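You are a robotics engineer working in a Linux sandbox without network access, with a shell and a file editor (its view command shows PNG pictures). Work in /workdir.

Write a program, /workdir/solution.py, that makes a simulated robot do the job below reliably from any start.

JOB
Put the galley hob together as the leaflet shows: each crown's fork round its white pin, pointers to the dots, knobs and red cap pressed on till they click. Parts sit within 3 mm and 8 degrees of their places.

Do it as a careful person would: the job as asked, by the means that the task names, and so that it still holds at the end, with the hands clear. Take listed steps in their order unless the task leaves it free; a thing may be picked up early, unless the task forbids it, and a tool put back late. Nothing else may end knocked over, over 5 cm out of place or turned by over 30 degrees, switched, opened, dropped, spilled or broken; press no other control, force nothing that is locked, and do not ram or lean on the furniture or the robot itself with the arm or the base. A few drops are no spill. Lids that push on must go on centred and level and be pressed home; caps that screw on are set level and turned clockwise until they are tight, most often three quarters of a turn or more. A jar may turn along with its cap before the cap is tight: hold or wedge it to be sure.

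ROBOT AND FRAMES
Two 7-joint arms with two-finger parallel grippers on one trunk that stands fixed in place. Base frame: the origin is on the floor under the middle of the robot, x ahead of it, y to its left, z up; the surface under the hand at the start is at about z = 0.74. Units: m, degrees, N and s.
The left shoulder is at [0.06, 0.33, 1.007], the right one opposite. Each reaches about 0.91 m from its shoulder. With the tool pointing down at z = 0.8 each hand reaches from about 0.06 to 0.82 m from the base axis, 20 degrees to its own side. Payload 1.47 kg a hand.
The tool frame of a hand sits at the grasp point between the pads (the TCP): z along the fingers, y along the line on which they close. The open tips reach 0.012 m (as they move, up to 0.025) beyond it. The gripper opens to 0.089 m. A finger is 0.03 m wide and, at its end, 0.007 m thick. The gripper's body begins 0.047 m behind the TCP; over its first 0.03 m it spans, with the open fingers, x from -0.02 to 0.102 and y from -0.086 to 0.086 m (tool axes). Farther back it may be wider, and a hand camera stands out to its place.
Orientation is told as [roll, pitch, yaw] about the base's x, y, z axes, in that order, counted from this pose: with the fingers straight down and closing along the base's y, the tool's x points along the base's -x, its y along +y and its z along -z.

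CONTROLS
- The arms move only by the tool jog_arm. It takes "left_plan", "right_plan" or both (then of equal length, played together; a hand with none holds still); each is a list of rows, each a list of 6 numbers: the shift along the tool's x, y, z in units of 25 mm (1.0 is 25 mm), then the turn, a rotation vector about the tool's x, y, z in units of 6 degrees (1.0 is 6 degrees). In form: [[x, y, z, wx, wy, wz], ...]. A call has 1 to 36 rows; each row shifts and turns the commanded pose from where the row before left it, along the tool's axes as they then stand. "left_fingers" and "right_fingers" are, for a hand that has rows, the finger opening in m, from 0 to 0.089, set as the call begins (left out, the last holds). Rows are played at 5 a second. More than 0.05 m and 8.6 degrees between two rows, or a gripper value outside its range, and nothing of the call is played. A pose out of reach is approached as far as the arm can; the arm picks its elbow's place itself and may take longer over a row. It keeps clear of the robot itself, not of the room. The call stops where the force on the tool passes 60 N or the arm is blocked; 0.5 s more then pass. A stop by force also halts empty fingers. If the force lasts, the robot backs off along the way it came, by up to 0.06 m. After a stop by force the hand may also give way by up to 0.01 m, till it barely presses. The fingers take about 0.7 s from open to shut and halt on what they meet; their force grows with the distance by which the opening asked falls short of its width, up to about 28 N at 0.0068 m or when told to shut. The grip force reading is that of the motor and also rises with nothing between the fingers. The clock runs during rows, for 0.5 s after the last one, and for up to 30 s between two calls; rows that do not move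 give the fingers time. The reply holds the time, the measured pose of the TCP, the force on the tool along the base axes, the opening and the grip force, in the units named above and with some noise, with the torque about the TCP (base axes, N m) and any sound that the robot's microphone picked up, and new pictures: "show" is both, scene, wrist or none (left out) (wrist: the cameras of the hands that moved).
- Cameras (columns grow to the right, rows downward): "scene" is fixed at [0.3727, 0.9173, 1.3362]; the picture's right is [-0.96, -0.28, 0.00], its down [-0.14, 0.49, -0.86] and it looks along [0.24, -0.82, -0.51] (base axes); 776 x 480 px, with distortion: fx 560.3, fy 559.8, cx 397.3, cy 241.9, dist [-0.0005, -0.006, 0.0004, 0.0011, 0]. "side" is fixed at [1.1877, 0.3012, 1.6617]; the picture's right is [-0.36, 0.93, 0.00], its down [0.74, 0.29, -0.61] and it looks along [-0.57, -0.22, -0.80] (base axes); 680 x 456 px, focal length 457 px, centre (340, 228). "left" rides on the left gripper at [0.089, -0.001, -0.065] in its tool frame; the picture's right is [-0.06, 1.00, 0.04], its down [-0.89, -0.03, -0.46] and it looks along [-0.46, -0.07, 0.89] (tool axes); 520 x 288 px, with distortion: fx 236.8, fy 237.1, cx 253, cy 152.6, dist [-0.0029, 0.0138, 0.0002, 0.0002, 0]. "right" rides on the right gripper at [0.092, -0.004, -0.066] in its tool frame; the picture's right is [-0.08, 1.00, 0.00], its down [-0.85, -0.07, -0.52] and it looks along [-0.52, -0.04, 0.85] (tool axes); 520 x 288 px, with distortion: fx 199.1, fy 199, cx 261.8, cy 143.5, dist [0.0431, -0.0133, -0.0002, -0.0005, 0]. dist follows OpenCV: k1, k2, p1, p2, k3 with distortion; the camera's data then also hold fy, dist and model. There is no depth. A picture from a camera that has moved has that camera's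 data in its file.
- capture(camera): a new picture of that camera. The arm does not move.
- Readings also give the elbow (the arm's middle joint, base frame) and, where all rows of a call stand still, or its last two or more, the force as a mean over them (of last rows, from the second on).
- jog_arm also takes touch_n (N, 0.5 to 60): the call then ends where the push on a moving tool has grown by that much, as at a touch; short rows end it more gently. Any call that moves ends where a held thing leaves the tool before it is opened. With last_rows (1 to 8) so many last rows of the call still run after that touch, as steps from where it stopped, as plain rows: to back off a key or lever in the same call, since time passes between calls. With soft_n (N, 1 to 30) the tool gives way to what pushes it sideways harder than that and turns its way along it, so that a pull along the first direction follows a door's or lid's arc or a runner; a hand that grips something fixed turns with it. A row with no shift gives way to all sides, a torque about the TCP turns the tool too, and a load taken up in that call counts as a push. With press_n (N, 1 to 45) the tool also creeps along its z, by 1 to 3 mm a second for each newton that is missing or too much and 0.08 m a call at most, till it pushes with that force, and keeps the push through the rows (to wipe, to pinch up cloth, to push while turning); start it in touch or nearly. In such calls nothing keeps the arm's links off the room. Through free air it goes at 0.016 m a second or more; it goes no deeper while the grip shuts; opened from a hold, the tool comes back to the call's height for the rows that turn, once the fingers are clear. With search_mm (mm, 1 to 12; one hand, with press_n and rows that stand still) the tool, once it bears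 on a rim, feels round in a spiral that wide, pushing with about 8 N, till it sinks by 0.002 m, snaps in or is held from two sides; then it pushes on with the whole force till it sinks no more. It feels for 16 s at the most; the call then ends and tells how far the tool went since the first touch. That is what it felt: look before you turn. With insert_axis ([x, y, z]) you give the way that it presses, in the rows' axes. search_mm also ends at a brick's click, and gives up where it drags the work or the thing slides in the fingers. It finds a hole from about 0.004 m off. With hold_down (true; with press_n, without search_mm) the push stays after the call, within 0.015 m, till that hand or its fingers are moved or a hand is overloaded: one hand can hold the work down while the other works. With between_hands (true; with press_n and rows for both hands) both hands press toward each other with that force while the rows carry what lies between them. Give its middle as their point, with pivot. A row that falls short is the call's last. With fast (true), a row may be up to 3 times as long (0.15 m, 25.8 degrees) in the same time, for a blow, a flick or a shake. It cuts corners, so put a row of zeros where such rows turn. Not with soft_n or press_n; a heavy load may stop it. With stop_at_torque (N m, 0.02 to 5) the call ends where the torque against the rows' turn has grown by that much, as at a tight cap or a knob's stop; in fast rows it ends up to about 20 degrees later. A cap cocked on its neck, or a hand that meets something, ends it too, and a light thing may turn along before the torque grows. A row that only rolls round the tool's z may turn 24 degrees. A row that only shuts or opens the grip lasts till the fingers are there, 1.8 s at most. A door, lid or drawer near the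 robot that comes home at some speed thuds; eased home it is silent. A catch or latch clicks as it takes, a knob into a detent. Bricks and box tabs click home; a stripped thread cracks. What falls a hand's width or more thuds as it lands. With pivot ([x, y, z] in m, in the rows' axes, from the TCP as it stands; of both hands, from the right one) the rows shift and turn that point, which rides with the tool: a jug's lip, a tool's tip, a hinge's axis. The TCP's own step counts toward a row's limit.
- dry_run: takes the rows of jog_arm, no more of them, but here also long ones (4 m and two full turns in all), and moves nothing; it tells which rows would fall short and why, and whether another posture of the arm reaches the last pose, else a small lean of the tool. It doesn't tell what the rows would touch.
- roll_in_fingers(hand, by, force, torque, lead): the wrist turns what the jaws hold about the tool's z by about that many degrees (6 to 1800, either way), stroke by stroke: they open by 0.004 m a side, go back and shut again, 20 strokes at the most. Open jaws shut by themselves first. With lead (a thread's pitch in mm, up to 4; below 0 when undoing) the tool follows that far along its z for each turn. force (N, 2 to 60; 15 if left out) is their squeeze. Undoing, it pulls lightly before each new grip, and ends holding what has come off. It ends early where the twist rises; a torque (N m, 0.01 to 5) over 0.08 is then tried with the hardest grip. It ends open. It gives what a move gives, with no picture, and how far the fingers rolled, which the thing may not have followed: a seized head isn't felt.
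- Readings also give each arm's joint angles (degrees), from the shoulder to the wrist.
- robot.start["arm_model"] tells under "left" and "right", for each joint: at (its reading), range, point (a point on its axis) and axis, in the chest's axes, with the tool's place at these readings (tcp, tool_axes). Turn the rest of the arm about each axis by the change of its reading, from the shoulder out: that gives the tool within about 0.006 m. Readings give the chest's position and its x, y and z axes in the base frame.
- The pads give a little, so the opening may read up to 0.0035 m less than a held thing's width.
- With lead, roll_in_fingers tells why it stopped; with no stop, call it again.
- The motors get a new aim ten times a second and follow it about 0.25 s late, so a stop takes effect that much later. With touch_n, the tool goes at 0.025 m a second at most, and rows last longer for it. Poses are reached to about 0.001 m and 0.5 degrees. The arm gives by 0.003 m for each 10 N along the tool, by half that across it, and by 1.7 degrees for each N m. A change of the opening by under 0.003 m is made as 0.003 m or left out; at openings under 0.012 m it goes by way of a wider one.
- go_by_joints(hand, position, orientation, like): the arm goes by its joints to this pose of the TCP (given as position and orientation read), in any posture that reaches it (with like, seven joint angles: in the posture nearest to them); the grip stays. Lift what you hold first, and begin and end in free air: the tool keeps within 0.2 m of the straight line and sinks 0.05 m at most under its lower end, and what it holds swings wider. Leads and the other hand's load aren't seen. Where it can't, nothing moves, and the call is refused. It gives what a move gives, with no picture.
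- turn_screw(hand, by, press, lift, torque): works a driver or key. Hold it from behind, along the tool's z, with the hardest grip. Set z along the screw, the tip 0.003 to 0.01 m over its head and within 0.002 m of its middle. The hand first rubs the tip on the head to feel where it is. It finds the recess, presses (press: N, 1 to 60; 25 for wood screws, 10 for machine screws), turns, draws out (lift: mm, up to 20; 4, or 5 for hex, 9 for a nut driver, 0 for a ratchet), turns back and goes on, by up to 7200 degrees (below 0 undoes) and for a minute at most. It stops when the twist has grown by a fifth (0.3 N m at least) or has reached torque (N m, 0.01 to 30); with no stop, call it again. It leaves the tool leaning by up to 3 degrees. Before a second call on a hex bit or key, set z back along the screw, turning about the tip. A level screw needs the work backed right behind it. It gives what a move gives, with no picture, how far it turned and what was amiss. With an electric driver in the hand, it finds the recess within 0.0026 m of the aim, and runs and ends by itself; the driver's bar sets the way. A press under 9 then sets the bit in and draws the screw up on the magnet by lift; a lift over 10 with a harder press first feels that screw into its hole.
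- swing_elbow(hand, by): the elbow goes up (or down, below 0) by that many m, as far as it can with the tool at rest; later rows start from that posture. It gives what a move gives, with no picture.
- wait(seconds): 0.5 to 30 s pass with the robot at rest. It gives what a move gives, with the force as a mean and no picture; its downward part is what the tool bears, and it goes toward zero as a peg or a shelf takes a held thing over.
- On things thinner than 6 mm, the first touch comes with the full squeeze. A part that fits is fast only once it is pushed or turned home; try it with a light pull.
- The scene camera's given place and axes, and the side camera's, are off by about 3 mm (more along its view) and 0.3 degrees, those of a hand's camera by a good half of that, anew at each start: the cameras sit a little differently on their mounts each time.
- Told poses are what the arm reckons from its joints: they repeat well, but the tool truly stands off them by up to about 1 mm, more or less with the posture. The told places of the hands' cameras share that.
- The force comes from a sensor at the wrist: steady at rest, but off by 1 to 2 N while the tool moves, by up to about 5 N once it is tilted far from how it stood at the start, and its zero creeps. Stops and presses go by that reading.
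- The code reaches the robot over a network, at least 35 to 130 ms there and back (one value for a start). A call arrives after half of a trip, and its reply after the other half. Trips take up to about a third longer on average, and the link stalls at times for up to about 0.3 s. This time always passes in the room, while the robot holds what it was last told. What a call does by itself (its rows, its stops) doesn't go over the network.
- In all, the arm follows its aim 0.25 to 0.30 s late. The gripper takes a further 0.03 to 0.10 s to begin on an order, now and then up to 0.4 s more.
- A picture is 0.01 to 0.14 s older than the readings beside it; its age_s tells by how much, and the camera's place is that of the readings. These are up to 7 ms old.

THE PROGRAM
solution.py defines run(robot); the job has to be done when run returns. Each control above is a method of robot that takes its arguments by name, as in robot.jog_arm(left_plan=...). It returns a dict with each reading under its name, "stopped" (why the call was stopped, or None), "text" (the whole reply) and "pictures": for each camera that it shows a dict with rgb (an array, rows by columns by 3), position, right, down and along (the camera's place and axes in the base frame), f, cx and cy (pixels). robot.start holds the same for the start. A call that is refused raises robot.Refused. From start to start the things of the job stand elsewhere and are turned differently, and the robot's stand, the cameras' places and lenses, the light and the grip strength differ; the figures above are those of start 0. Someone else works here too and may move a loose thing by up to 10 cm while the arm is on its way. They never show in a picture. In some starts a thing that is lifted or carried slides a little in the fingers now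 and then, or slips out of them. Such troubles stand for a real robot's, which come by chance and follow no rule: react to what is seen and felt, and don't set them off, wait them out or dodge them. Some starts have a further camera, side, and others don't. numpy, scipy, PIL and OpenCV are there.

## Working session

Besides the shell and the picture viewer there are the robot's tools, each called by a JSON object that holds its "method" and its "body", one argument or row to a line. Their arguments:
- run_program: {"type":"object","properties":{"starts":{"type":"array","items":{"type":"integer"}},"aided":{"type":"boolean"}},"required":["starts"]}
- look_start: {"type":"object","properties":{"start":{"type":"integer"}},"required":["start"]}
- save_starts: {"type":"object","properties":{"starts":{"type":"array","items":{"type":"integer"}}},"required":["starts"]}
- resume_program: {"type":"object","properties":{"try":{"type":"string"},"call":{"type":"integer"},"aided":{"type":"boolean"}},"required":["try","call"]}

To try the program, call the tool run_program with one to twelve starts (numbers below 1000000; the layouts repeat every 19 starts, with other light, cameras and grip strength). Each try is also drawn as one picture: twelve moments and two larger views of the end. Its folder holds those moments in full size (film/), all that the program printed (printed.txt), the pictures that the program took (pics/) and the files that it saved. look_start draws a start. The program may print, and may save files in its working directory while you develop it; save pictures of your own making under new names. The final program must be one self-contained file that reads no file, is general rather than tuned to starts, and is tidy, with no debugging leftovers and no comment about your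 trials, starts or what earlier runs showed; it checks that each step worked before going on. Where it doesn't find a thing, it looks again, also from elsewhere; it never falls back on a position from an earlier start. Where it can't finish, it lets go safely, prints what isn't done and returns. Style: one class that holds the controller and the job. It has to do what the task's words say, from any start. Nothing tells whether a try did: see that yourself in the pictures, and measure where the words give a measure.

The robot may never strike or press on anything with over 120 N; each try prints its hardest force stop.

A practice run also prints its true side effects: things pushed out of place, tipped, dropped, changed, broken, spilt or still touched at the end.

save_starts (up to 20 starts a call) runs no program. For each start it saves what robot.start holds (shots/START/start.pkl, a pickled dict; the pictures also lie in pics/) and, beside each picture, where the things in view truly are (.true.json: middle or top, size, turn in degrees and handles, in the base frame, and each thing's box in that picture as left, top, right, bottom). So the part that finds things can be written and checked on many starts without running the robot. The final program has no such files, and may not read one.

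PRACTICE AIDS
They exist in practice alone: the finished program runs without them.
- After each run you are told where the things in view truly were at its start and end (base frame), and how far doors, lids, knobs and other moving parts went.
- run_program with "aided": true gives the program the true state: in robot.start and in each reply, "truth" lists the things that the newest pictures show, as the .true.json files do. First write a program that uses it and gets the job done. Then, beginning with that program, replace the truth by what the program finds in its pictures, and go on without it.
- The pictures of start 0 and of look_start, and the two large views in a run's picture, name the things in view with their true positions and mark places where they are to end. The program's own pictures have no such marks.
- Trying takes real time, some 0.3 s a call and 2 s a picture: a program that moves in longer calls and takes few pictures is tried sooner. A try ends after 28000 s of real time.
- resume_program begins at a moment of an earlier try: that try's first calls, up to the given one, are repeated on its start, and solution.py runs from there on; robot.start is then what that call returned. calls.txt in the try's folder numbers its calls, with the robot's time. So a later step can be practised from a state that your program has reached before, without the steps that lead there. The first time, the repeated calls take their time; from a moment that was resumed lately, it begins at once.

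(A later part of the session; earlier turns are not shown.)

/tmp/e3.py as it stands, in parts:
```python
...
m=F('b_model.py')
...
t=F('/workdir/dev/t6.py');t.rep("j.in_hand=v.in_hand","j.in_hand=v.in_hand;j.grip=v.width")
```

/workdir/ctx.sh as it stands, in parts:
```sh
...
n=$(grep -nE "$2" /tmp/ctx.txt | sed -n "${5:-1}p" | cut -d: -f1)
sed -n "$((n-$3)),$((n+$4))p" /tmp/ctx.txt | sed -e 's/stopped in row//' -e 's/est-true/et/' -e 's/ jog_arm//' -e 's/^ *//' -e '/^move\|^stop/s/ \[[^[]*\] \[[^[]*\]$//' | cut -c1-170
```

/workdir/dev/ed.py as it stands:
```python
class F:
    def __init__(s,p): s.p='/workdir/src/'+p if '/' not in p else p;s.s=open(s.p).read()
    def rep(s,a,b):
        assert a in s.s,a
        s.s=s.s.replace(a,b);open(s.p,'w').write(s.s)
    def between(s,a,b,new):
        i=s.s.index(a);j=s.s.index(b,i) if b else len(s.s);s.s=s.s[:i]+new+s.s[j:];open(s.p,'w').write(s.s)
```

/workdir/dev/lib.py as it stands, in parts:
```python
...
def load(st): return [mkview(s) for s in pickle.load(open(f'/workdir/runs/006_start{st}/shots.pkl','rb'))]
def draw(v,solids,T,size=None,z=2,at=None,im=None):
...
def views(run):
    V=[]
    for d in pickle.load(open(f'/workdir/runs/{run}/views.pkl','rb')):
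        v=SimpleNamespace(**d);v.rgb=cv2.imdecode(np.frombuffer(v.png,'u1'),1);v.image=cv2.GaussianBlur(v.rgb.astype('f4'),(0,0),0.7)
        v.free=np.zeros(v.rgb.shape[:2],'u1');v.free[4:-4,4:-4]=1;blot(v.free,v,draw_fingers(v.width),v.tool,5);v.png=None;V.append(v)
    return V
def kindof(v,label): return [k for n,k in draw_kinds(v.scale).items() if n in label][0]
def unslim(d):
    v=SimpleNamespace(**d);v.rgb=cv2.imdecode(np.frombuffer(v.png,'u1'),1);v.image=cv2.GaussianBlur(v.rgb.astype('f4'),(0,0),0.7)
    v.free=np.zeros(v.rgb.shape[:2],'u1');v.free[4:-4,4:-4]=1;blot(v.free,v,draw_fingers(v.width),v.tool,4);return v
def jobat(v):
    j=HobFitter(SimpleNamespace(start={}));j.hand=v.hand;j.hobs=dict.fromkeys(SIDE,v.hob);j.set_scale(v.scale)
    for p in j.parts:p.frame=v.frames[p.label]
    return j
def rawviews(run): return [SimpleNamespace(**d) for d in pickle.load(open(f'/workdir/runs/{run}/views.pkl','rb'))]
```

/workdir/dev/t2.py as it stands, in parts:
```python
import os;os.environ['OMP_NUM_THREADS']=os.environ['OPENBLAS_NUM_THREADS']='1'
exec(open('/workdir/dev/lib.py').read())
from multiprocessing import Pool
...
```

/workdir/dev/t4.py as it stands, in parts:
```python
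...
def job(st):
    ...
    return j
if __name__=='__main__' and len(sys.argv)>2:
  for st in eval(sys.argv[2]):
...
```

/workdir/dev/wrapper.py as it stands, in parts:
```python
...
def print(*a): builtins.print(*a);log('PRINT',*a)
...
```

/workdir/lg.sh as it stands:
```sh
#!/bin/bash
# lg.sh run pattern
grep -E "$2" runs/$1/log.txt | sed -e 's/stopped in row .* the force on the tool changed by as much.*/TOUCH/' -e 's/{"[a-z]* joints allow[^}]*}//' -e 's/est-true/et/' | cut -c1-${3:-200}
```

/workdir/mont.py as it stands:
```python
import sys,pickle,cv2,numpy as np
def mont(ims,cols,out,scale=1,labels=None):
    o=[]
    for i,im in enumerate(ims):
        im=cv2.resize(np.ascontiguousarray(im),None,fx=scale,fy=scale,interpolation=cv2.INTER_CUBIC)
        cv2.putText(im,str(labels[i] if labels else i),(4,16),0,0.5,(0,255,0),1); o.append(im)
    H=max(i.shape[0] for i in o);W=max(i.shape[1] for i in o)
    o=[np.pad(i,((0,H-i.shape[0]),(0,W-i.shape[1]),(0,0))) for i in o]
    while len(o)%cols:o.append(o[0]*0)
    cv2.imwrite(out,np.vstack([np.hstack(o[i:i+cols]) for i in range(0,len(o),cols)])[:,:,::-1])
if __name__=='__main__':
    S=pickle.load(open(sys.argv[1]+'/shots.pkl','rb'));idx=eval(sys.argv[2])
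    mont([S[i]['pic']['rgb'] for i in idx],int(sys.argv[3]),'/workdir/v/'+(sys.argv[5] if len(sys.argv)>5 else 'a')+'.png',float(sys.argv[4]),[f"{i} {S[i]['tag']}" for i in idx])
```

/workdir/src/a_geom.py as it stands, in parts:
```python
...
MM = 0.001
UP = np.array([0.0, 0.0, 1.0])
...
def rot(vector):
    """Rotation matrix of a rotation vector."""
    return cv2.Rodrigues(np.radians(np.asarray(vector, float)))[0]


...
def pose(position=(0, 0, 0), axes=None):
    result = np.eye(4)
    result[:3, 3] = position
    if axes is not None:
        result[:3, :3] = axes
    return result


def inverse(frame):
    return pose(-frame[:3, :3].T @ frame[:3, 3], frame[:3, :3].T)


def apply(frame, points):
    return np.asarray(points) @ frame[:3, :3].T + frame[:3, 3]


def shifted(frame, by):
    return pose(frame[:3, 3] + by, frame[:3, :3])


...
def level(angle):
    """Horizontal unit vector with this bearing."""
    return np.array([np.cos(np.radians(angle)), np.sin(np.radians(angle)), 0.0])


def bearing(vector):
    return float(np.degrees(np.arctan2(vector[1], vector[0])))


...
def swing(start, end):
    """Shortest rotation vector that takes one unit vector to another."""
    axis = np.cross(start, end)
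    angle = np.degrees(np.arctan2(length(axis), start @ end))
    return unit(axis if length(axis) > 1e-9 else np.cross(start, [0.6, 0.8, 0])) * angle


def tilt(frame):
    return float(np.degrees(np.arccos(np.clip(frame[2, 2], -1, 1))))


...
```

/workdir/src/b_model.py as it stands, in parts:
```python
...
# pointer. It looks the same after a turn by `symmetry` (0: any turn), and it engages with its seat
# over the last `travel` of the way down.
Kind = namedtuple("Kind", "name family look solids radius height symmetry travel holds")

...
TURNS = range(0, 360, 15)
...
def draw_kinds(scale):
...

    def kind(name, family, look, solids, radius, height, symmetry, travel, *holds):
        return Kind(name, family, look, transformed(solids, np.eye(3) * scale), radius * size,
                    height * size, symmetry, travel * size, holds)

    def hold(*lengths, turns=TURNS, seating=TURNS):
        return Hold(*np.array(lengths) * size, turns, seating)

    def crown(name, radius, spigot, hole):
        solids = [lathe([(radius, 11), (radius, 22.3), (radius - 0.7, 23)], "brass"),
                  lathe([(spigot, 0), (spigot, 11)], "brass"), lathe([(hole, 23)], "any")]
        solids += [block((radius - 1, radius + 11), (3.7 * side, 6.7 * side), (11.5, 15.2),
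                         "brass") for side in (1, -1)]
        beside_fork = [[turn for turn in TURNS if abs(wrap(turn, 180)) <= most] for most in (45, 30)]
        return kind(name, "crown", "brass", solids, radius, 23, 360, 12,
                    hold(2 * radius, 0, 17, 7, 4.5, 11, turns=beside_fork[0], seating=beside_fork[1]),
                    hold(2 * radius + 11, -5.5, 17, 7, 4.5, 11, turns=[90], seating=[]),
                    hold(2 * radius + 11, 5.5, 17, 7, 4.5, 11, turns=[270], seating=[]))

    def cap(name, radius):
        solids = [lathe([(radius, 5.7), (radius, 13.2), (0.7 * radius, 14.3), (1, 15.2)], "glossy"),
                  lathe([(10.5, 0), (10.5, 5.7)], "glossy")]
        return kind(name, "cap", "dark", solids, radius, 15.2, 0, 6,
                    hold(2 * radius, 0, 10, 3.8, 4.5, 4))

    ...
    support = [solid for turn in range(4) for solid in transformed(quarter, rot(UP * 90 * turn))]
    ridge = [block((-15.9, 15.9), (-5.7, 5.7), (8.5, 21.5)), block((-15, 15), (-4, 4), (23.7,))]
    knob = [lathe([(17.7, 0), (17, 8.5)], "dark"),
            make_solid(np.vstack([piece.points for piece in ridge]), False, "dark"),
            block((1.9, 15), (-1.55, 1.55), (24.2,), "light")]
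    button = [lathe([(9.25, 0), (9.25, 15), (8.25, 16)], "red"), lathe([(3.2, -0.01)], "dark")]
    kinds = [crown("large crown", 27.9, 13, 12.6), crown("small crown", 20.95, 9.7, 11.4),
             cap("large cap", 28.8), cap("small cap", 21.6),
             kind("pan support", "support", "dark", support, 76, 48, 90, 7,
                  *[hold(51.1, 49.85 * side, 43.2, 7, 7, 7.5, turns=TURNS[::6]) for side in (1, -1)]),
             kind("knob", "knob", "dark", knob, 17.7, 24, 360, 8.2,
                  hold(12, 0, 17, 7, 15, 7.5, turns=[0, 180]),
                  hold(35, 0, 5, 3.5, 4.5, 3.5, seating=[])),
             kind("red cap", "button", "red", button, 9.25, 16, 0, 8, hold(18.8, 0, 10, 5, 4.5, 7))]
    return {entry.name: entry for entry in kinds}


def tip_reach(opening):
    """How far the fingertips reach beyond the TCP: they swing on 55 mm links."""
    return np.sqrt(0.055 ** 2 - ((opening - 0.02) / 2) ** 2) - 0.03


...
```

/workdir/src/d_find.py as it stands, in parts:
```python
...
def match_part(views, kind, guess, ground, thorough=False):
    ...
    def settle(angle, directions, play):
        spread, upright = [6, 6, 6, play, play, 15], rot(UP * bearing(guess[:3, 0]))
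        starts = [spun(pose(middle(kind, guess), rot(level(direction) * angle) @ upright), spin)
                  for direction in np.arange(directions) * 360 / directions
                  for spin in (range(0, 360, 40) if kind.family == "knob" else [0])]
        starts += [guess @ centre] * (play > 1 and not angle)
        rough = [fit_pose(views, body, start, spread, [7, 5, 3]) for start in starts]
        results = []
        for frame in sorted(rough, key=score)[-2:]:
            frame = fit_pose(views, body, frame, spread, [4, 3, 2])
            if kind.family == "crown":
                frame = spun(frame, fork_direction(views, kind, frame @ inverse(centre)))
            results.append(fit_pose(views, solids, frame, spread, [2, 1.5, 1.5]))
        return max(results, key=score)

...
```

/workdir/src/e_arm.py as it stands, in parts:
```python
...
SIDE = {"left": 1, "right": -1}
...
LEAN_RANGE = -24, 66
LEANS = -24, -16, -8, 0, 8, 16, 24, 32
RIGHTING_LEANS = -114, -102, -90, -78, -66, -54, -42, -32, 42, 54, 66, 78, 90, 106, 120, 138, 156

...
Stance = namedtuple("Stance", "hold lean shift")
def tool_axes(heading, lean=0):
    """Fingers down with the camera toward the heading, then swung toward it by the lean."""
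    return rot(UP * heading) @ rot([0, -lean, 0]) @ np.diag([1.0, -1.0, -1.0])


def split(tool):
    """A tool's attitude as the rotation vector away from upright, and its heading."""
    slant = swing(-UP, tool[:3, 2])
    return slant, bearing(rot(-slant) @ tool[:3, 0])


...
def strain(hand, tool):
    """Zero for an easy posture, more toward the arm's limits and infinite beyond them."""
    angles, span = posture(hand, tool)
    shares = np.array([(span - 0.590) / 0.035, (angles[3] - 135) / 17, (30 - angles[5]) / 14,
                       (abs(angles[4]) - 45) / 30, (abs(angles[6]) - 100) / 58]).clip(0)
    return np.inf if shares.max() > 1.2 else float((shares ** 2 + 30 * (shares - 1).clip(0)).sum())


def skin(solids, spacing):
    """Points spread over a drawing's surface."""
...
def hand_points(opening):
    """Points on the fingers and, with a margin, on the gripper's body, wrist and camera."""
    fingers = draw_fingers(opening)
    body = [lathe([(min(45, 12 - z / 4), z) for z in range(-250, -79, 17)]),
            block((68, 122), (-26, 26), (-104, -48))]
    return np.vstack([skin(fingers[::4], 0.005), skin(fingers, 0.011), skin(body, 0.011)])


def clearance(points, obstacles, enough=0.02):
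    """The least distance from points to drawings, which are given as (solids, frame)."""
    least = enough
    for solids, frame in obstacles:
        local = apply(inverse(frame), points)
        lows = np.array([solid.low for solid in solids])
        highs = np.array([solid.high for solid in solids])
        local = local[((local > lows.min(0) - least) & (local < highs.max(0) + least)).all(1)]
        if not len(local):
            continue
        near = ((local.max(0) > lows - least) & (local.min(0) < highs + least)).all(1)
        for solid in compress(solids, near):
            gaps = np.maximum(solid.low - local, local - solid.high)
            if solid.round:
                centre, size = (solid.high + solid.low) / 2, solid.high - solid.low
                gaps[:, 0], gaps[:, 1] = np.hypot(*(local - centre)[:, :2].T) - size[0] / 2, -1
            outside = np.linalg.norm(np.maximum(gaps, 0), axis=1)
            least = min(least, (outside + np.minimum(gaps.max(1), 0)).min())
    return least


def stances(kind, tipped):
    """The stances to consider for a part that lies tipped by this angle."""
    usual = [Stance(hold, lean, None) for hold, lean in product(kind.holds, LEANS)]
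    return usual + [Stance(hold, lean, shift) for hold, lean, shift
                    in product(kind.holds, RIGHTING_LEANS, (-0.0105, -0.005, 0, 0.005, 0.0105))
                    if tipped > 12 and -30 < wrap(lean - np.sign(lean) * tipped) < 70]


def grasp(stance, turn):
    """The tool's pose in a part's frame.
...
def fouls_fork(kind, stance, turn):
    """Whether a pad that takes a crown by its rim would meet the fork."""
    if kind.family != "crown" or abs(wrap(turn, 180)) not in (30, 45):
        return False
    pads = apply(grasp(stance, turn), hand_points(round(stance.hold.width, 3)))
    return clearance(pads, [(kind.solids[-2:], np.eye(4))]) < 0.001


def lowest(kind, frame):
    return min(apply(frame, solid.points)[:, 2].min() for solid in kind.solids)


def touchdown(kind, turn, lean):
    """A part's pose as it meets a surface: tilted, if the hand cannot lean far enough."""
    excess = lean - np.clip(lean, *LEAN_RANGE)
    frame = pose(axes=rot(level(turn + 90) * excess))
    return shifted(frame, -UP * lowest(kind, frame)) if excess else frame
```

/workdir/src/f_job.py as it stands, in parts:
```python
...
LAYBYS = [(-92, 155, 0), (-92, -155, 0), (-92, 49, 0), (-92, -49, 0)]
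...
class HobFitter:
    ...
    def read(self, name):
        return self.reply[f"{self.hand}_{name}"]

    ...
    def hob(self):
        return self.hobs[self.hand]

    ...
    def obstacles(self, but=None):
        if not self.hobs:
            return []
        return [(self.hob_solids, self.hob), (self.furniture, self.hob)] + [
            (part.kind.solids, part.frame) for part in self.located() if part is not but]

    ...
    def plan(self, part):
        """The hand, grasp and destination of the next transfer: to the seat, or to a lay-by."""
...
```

View /workdir/v/a.png

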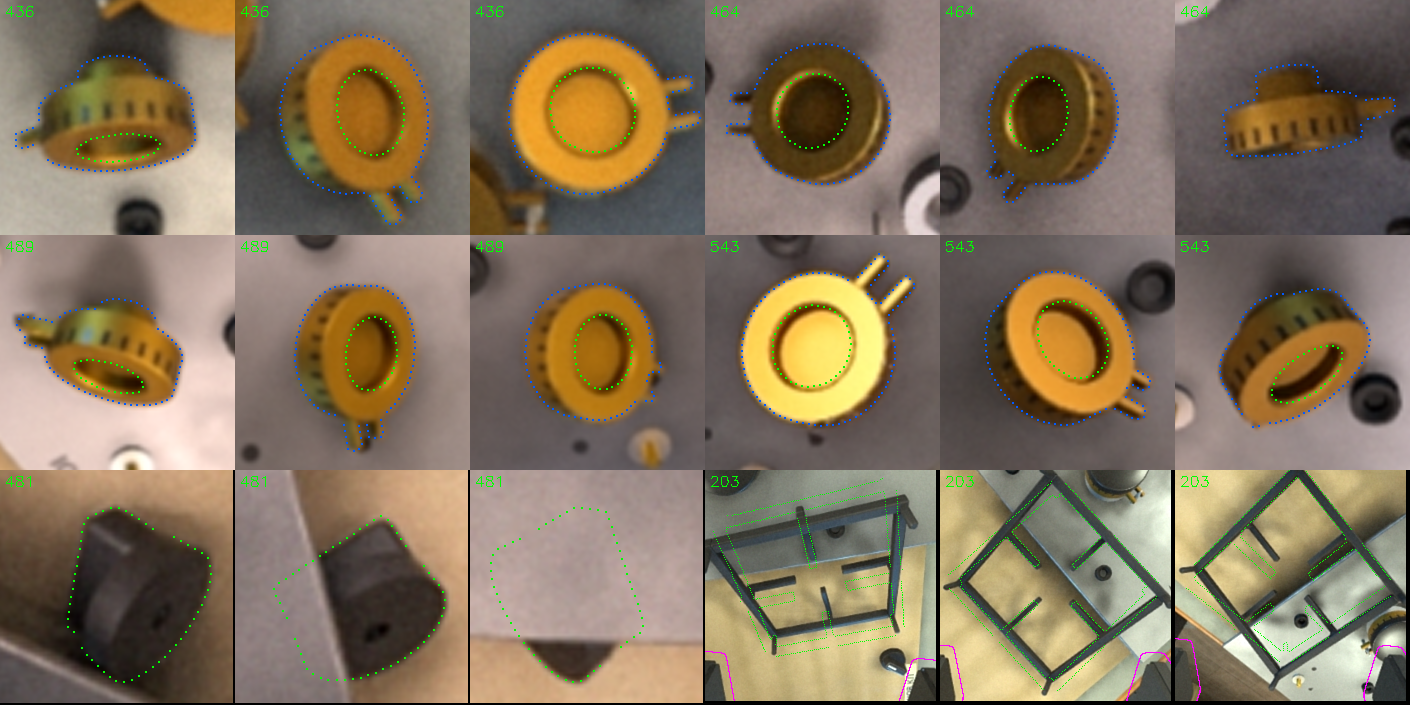

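```bash
cd /workdir && cat > dev/t7.py <<'EOF'
# t7.py run view label : planner diagnosis on a logged state
exec(open('/workdir/dev/lib.py').read())
def diag(j,p):
    kind=p.kind;choices=stances(kind,tilt(p.frame));obst=j.obstacles(p)
    rel=inverse(j.hob)@p.frame;print('rel',rel[:3,3]/MM,'tilt',tilt(rel),'axis bearing',bearing(p.frame[:3,2]),'x',p.frame[:3,0])
    R=[]
    for turn,s in product(TURNS,choices):
        if turn not in s.hold.turns or fouls_fork(kind,s,turn):continue
        tool=p.frame@grasp(s,turn)
        if tool[2,2]>-.3:continue
        st=[strain(h,tool) for h in SIDE]
        if min(st)==np.inf:continue
        w=s.hold.width;o=round(w+.016,3);pts=apply(tool,hand_points(o)+UP*(tip_reach(w)-tip_reach(o)))
        R.append((round(clearance(pts,obst,.006)/MM,1),turn,s.lean,s.shift,kind.holds.index(s.hold),np.round(st,1).tolist(),round(tool[2,1],2),[round(clearance(pts,[ob],.02)/MM) for ob in obst]))
    for r in sorted(R,key=lambda r:-r[0])[:5]:print(*r)
if __name__=='__main__' and len(sys.argv)>3:
    V=rawviews(sys.argv[1]);v=V[int(sys.argv[2])];j=jobat(v);p=[p for p in j.parts if p.label==sys.argv[3]][0]
    diag(j,p)
    try:t0=time.time();b=j.plan(p);print(b.hand,b.info,b.final,b.cost,tilt(b.place),time.time()-t0)
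    except RuntimeError as e:print(e)
EOF
python3 dev/t7.py 013_start11 51 "small crown"; ./lg.sh 013_start5 "DROP|PRINT|plan|measured|stop |last look" 170 | sed -n 4,14p;  ./lg.sh 013_start5 "view|PRINT" | grep -B1 -m1 "met some"; ./lg.sh 013_start0 "view|PRINT" | grep -B1 "no grasp"
```

```text
rel [  2.48 -54.18   5.55] tilt 40.4064485937956 axis bearing 107.35216803228398 x [-0.94  0.12 -0.33]
-2.9 90 -32 -0.0105 1 [0.0, 0.5] -0.33 [-3, 20, 20, 20, 20, 20, 20, 20, 20, 20]
-3.0 90 -42 0.0105 1 [0.0, 0.3] -0.33 [-3, 20, 20, 20, 20, 20, 20, 20, 20, 20]
-3.0 270 42 -0.0105 2 [0.2, 0.0] 0.33 [-3, 20, 20, 20, 20, 20, 20, 20, 20, 20]
-3.1 150 -16 None 0 [0.6, inf] 0.31 [-3, 20, 20, 20, 20, 20, 20, 20, 20, 20]
-3.1 330 16 None 0 [1.1, inf] -0.31 [-3, 20, 20, 20, 20, 20, 20, 20, 20, 20]
no grasp of it is within reach
  last look [0.25 0.06 0.16] 0.73
DROP large crown <-0.0708 -0.2274 0.0364 b160.4 t0.3>
PRINT large crown: it slipped out of the fingers
  measured large crown right <0.6157 -0.3208 0.7452 b161.1 t1.0> 0.63 et [0.17 -0.11 0.20] yaw 0.1 tilt 1/0
  plan large crown right [270 0 None 2] False <-0.0954 0.0508 0.0000 b165.0 t0.0> 6.28
  last look [0.13 -0.33 0.18] 0.41
      stop [0.10 -0.30 0.80] 0.610 -0.319 0.775 h71 l0 err [0.62 -0.18 27.4] [0.42 -0.11 0.00] [-18 29 20 108 -13 44 -61]
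      stop [-0.40 0.00 1.30] 0.610 -0.319 0.775 h71 l0 err [0.52 -0.28 27.3] [0.46 -0.02 0.00] [-18 29 20 108 -13 44 -61]
PRINT large crown: the fingers met something on the way to it
  measured large crown right <0.6158 -0.3208 0.7455 b161.1 t0.8> 0.64 et [0.26 -0.12 0.47] yaw 0.1 tilt 1/0
  plan large crown right [270 0 None 2] False <-0.0954 0.0508 0.0000 b165.0 t0.0> 6.21
     view 32
PRINT large crown: the fingers met something on the way to it
     view 110
PRINT small cap: no grasp of it is within reach
--
     view 122
PRINT small cap: no grasp of it is within reach
--
     view 131
PRINT small cap: no grasp of it is within reach
--
     view 179
PRINT small cap: no grasp of it is within reach
```

```bash
cd /workdir && cat > dev/sv.py <<'EOF'
# sv.py run i,j,k [cols] : views with the believed parts drawn
exec(open('/workdir/dev/lib.py').read())
V=pickle.load(open(f'/workdir/runs/{sys.argv[1]}/views.pkl','rb'));ims=[];idx=eval(sys.argv[2])
for i in idx:
    v=unslim(V[i]);im=draw(v,[],np.eye(4),z=1)
    for l,F in v.frames.items():
        if F is not None: im=draw(v,kindof(v,l).solids,F,z=1,im=im)
    ims.append(im)
mont(ims,int(sys.argv[3]) if len(sys.argv)>3 else 2,'/workdir/v/a.png',labels=list(idx))
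EOF
python3 dev/sv.py 013_start5 29,30,31,32
```

```text
(no output)
```

View /workdir/v/a.png

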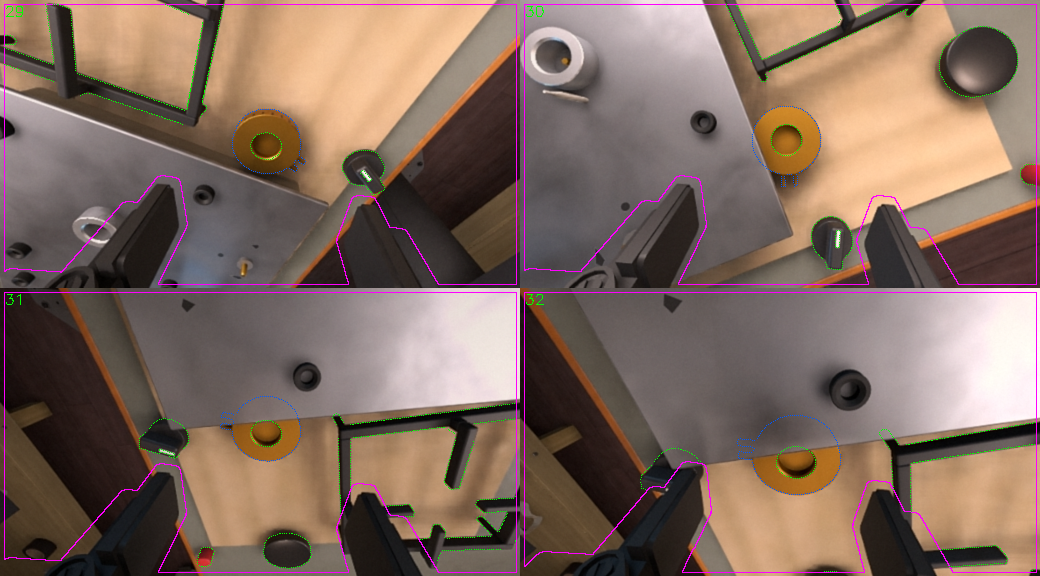

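```bash
cd /workdir && cat > /tmp/a.py <<'EOF'
exec(open('/workdir/dev/lib.py').read())
V=rawviews('013_start11');j=jobat(V[51]);p=j.parts[1];kind=p.kind
for turn,s in [(90,Stance(kind.holds[1],-32,-.0105)),(135,Stance(kind.holds[0],-32,0)),(135,Stance(kind.holds[0],-42,0.005)),(315,Stance(kind.holds[0],42,-0.005))]:
    tool=p.frame@grasp(s,turn);w=s.hold.width;o=round(w+.016,3);pts=apply(tool,hand_points(o)+UP*(tip_reach(w)-tip_reach(o)))
    print(turn,tool[2,:3],fouls_fork(kind,s,turn),[(i,round(c/MM,1),(so.low/MM).round()) for i,so in enumerate(j.hob_solids) if (c:=clearance(pts,[([so],j.hob)],.006))<.003])
EOF
python3 /tmp/a.py; for v in 110 122 131 179; do python3 dev/t7.py 013_start0 $v "small cap" | cut -c1-120; done; python3 dev/sv.py 013_start11 49,50; cp v/a.png v/b.png;  python3 dev/sv.py 013_start0 109,110; python3 -c "
import cv2,numpy as np;cv2.imwrite('v/a.png',np.vstack([cv2.imread('v/b.png'),cv2.imread('v/a.png')]))"
```

```text
90 [ 0.07 -0.33 -0.94] False [(0, np.float64(-1.4), array([-134., -194.,   -3.])), (1, np.float64(-2.9), array([-121., -181.,  -41.])), (8, np.float64(-0.5), array([-46., -33.,   0.]))]
135 [ 0.13  0.16 -0.98] False []
135 [-0.04  0.16 -0.99] False []
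315 [ 0.04 -0.16 -0.99] False []
rel [ 223.71 -104.05    2.61] tilt 22.23733588063177 axis bearing -71.82113508083802 x [ 0.29 -0.88 -0.38]
no grasp of it is within reach
rel [225.45 -70.71  -4.57] tilt 38.9277597044567 axis bearing 30.68189618847788 x [ 0.67  0.4  -0.63]
no grasp of it is within reach
rel [ 223.81 -114.68   -3.33] tilt 26.98917487790597 axis bearing 35.0648848662238 x [ 0.73  0.51 -0.46]
no grasp of it is within reach
rel [ 226.94 -106.58   -1.38] tilt 0.1720656528646403 axis bearing -57.16701300206399 x [ 0.54 -0.84 -0.  ]
no grasp of it is within reach
```

View /workdir/v/a.png

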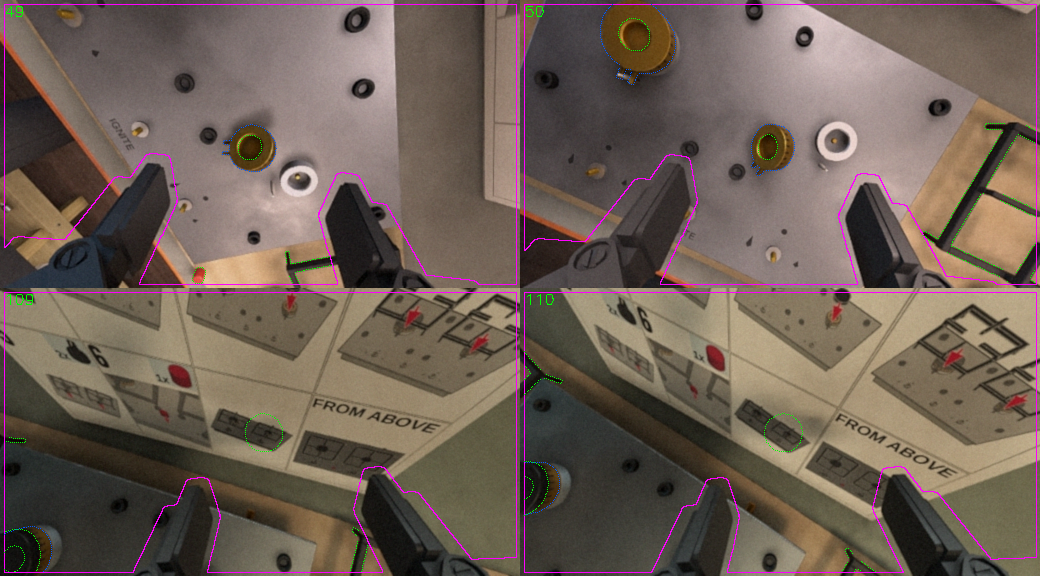

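```bash
cd /workdir && grep -n "" runs/013_start0/log.txt | sed -n '/DROP small cap/,$p' | grep -E "DROP|PRINT|plan|measured|match" | head -24 | sed 's/est-true/et/' | cut -c1-150
```

```text
374:DROP small cap <0.0338 0.1231 0.0894 b57.1 t3.4>
375:PRINT small cap: it slipped out of the fingers
382:match small cap <0.9523 -0.0760 0.7819 b-42.4 t5.3> 0.43 et [253.8 -275.5 -18.7] tilt 5/96
383:match small cap <0.7150 -0.0625 0.7943 b-63.7 t20.3> 0.40 et [17.1 -263.8 -6.77] tilt 20/96
384:match small cap <0.7237 -0.0702 0.7398 b-17.0 t0.0> 0.32 et [24.7 -269.2 -60.8] tilt 0/96
385:match small cap <0.5762 0.4400 0.7459 b59.6 t15.6> 0.28 et [-121.8 242.7 -55.0] tilt 16/96
386:match small cap <0.7513 0.1363 0.7464 b166.8 t0.0> 0.27 et [52.3 -62.7 -54.2] tilt 0/96
387:match small cap <0.7278 0.1225 0.7933 b31.6 t0.0> 0.24 et [28.8 -76.5 -7.29] tilt 0/96
388:match small cap <0.6874 0.1981 0.7841 b86.9 t0.0> 0.23 et [-11.6 -0.86 -16.5] tilt 0/96
389:match small cap <0.7563 0.4201 0.7380 b1.2 t0.0> 0.16 et [57.3 221.1 -62.6] tilt 0/96
390:match small cap <0.8701 0.3843 0.7402 b-132.0 t0.0> 0.15 et [171.1 185.3 -60.5] tilt 0/96
391:match small cap <0.7526 0.3701 0.7820 b8.3 t0.0> 0.14 et [53.6 171.1 -18.6] tilt 0/96
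399:  measured small cap right <0.9418 -0.0795 0.7868 b95.6 t33.8> 0.15 et [242.4 -274.4 -15.1] tilt 34/96
406:  measured small cap right <0.7168 -0.0675 0.7946 b-153.3 t0.0> 0.39 et [17.8 -266.5 -6.03] tilt 0/96
414:  measured small cap left <0.6855 0.1898 0.7892 b-88.2 t96.4> 0.34 et [-13.8 -1.85 -19.6] tilt 96/96
441:match small cap <0.4696 -0.2978 0.7346 b-151.3 t26.4> 0.56 et [-232.3 -498.4 -66.8] tilt 26/96
442:match small cap <0.9071 -0.0945 0.7887 b-71.8 t22.1> 0.45 et [209.0 -296.2 -12.5] tilt 22/96
443:match small cap <0.9372 -0.0838 0.7458 b144.3 t24.3> 0.40 et [235.7 -281.0 -55.5] tilt 24/96
444:match small cap <0.5865 0.4513 0.7394 b-76.2 t0.0> 0.33 et [-112.5 252.3 -61.2] tilt 0/96
445:match small cap <0.9038 0.0983 0.7889 b-29.3 t0.0> 0.32 et [204.8 -100.7 -11.7] tilt 0/96
446:match small cap <0.7903 -0.5945 0.7782 b143.3 t0.0> 0.32 et [91.3 -793.5 -22.4] tilt 0/96
447:match small cap <0.8876 -0.2082 0.7914 b11.7 t0.0> 0.32 et [188.6 -407.2 -9.25] tilt 0/96
448:match small cap <0.9219 0.1145 0.7485 b-45.8 t24.0> 0.30 et [224.9 -86.6 -52.8] tilt 24/96
449:match small cap <0.7986 -0.6085 0.7394 b-59.1 t0.0> 0.28 et [99.6 -807.5 -61.2] tilt 0/96
```

```bash
cd /workdir && cat > /tmp/a.py <<'EOF'
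exec(open('/workdir/dev/t4.py').read())
for st in (0,5,11,14):
    j=job(st);print(st,j.hob[:3,3])
    for lay in LAYBYS[:3]+[(-70,-260,-42),(-100,-400,-42),(30,0,0)]:
        p=apply(j.hob,np.array(lay)*MM)+UP*.015;o=[]
        for h in SIDE:
            ok=[l for l in range(-90,91,6) if any(strain(h,pose(p,tool_axes(t,l))@pose(-UP*.018))<4 for t in TURNS)]
            o.append((min(ok),max(ok)) if ok else None)
        print('  ',lay,o)
EOF
python3 /tmp/a.py; python3 - <<'EOF'
import pickle
s=pickle.load(open('/workdir/shots/0/start.pkl','rb'));m=s['arm_model']['left']
print([j['range'] for j in m['joints']] if 'joints' in m else m.keys())
EOF
```

```text
0 [0.69 0.03 0.79]
   (-92, 155, 0) [(-90, 90), (-66, 66)]
   (-92, -155, 0) [(-72, 72), (-90, 90)]
   (-92, 49, 0) [(-90, 90), (-66, 66)]
   (-70, -260, -42) [(-54, 54), (-90, 90)]
   (-100, -400, -42) [None, (-90, 90)]
   (30, 0, 0) [(-72, 72), (-66, 66)]
5 [ 0.7  -0.1   0.79]
   (-92, 155, 0) [(-90, 90), (-72, 72)]
   (-92, -155, 0) [(-54, 54), (-90, 90)]
   (-92, 49, 0) [(-78, 78), (-84, 84)]
   (-70, -260, -42) [None, (-90, 90)]
   (-100, -400, -42) [None, (-90, 90)]
   (30, 0, 0) [(-54, 54), (-72, 72)]
11 [0.7  0.01 0.78]
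   (-92, 155, 0) [(-90, 90), (-66, 66)]
   (-92, -155, 0) [(-66, 66), (-90, 90)]
   (-92, 49, 0) [(-90, 90), (-78, 78)]
   (-70, -260, -42) [(-48, 48), (-90, 90)]
   (-100, -400, -42) [None, (-90, 90)]
   (30, 0, 0) [(-66, 66), (-66, 66)]
14 [0.65 0.29 0.8 ]
   (-92, 155, 0) [(-90, 90), None]
   (-92, -155, 0) [(-90, 90), (-72, 72)]
   (-92, 49, 0) [(-90, 90), (-54, 54)]
   (-70, -260, -42) [(-78, 78), (-78, 78)]
   (-100, -400, -42) [(-72, 72), (-90, 90)]
   (30, 0, 0) [(-84, 84), None]
dict_keys(['at', 'range', 'point', 'axis', 'slides', 'tcp', 'tool_axes'])
```

```bash
cd /workdir && cat > /tmp/e.py <<'EOF'
exec(open('/workdir/dev/ed.py').read())
f=F('e_arm.py')
f.between('def clearance','def stances','''def clearance(points, obstacles, enough=0.02):
    """The least distance from points to drawings, which are given as (solids, frame).

    The hand comes from above, so the space under an upright drawing counts as taken.
    """
    least = enough
    for solids, frame in obstacles:
        local = apply(inverse(frame), points)
        lows = np.array([solid.low for solid in solids]) - UP * 0.04 * (tilt(frame) < 5)
        highs = np.array([solid.high for solid in solids])
        local = local[((local > lows.min(0) - least) & (local < highs.max(0) + least)).all(1)]
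        if not len(local):
            continue
        near = ((local.max(0) > lows - least) & (local.min(0) < highs + least)).all(1)
        for solid, low, high in compress(zip(solids, lows, highs), near):
            gaps = np.maximum(low - local, local - high)
            if solid.round:
                gaps[:, 0] = np.hypot(*(local - (low + high) / 2)[:, :2].T) - (high - low)[0] / 2
                gaps[:, 1] = -1
            outside = np.linalg.norm(np.maximum(gaps, 0), axis=1)
            least = min(least, (outside + np.minimum(gaps.max(1), 0)).min())
    return least


''')
f.rep('''    excess = lean - np.clip(lean, *LEAN_RANGE)
''','''    excess = np.clip(lean - np.clip(lean, *LEAN_RANGE), -kind.tipping, kind.tipping)
''')
f.rep("RIGHTING_LEANS = -114, -102,","RIGHTING_LEANS = -124, -114, -102,")
f=F('b_model.py')
f.rep("symmetry travel holds\")","symmetry travel tipping holds\")")
f.rep("# over the last `travel` of the way down.","# over the last `travel` of the way down. Let go at a tilt of up to `tipping`, it falls upright.")
f.rep("symmetry, travel, *holds","symmetry, travel, tipping, *holds")
f.rep("travel * size, holds","travel * size, tipping, holds")
f.rep("23, 360, 12,","23, 360, 12, 55,")
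f.rep("15.2, 0, 6,","15.2, 0, 6, 68,")
f.rep("48, 90, 7,","48, 90, 7, 0,")
f.rep("360, 8.2,","360, 8.2, 50,")
f.rep("16, 0, 8, hold(18.8, 0, 10, 5, 4.5, 7))","16, 0, 8, 30,\n                  hold(18.8, 0, 10, 5, 4.5, 7))")
f=F('d_find.py')
f.rep('''        starts += [guess @ centre]''','''        starts = [shifted(start, UP * (lowest(kind, guess) - lowest(kind, start @ inverse(centre))))
                  for start in starts]
        starts += [guess @ centre]''')
f=F('/workdir/dev/t2.py')
f.rep("    t0=time.time()","    if t['tilt']>10:g[2,3]=t['foot_top_z'][0]+r.normal(0,.003)\n    t0=time.time()")
EOF
python3 /tmp/e.py; cat > dev/t8.py <<'EOF'
# t8.py label tilt n : planner on tumbled parts at random places
import os;os.environ['OMP_NUM_THREADS']=os.environ['OPENBLAS_NUM_THREADS']='1'
import sys;A=sys.argv;sys.argv=A[:1]
exec(open('/workdir/dev/t4.py').read())
from multiprocessing import Pool
def one(a):
    label,ang,i=a;r=np.random.default_rng(i);j=job([0,5,11,14,3,7,9,1][i%8])
    for p in j.parts:
        if p.label==label:break
        p.frame=j.hob@p.seat
    k=p.kind
    while 1:
        x,y=r.uniform(-.17,.09),r.uniform(-.4,.4);on=abs(x)<.137 and abs(y)<.2
        F=pose(axes=rot(UP*r.uniform(0,360))@rot(level(0 if k.family=='knob' else 30 if k.family=='crown' else 90)*ang))
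        F=j.hob@shifted(F,[x,y,-lowest(k,F)-(0 if on else .0425*j.scale)])
        if clearance(apply(F,skin(k.solids,.005))+UP*.002,j.obstacles(p))>.001:break
    p.frame=F;o=[]
    for n in range(4):
        try:b=j.plan(p)
        except RuntimeError:o.append('NONE');break
        o.append('%s%s %s %.0f'%(b.hand[0],'' if b.final else '*',b.info[1],b.cost));j.hand=b.hand
        if b.final:break
        p.frame=j.hob@b.place
        if tilt(p.frame)<=k.tipping+1 and b.info[3]>=0:
            p.frame=pose([*p.frame[:2,3],j.hob[2,3]],rot(swing(p.frame[:3,2],UP))@p.frame[:3,:3])
    return '(%d,%d) '%(x*100,y*100)+','.join(o)
for spec in A[1].split(','):
    label,ang=spec.split(':');t0=time.time();print(spec,' | '.join(Pool(2).map(one,[(label,float(ang),i) for i in range(int(A[2]))],1)),'%.0fs'%(time.time()-t0))
EOF
python3 dev/t8.py "large cap:180,small cap:180,small cap:92,small crown:42,large crown:180,left knob:129,red cap:90,red cap:180" 10
```

```text
large cap:180 (0,-18) NONE | (-3,36) NONE | (-10,-16) NONE | (-4,-27) l* -124 24,l 0 0 | (-2,32) NONE | (-9,-35) r* -124 21,l 8 1 | (-3,-12) NONE | (-11,-15) NONE | (-8,38) l* -114 19,l 8 1 | (5,-17) NONE 5s
small cap:180 (0,-18) NONE | (-3,36) NONE | (-10,-16) NONE | (-4,-27) NONE | (-2,32) NONE | (-9,-35) r* -114 24,r 0 0 | (-3,-12) NONE | (-11,-15) NONE | (-8,38) NONE | (5,-17) NONE 5s
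small cap:92 (0,-18) r* 90 14,r 8 1 | (-3,36) l* 90 19,r 8 1 | (-10,-16) r* -32 10,r 16 1 | (-14,-21) r* -102 18,l 0 0 | (7,0) r* -102 15,r 0 0 | (-9,-35) r* -66 11,r 0 0 | (-3,-12) r* -32 10,l 8 1 | (-11,-15) r* -54 11,l 16 2 | (-8,38) l* -66 12,r 8 1 | (5,-17) r* -54 10,r 8 0 32s
small crown:42 (0,-18) r* 16 6,r 8 0 | (7,-15) NONE | (-10,-16) r* -8 6,r 8 1 | (-14,-21) l* 32 6,l 0 0 | (7,0) r* -42 8,r 0 0 | (8,12) r* 78 14,r 0 0 | (-3,-12) l* -32 10,l 8 1 | (-11,-15) l* 32 8,l 8 1 | (-8,38) l* -32 7,r 8 1 | (5,-17) r* 32 9,r 0 0 30s
large crown:180 (0,-18) NONE | (-3,36) NONE | (-10,-16) NONE | (-5,6) NONE | (-2,32) NONE | (8,12) NONE | (-3,-12) NONE | (-11,-15) NONE | (-8,38) NONE | (5,-17) NONE 1s
left knob:129 (0,-18) r* -66 14,l 0 0 | (-3,36) l* 120 16,r 0 0 | (-10,-16) l* -66 13,l 0 0 | (-1,-32) l* -90 13,l 0 0 | (7,0) NONE | (3,24) l* -78 12,l 0 0 | (-7,38) l* -102 15,l 0 0 | (0,31) l* -102 17,l 0 0 | (-8,38) l* 120 17,l 0 0 | (5,33) l* 120 17,r 0 0 21s
red cap:90 (0,-18) NONE | (-3,36) l* -78 14,r 0 1 | (-10,-16) r* 90 15,r 0 0 | (-14,-21) r* -78 14,l 0 1 | (7,0) NONE | (3,24) l* 90 19,l 0 0 | (-7,38) l* 90 14,l 0 0 | (0,31) l* -78 14,l 0 0 | (-8,38) l* -78 14,l 0 0 | (5,33) NONE 16s
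red cap:180 (0,-18) NONE | (-3,36) NONE | (-10,-16) NONE | (-1,-32) NONE | (7,0) NONE | (3,24) NONE | (-7,38) NONE | (0,31) NONE | (-8,38) NONE | (5,33) NONE 6s
```

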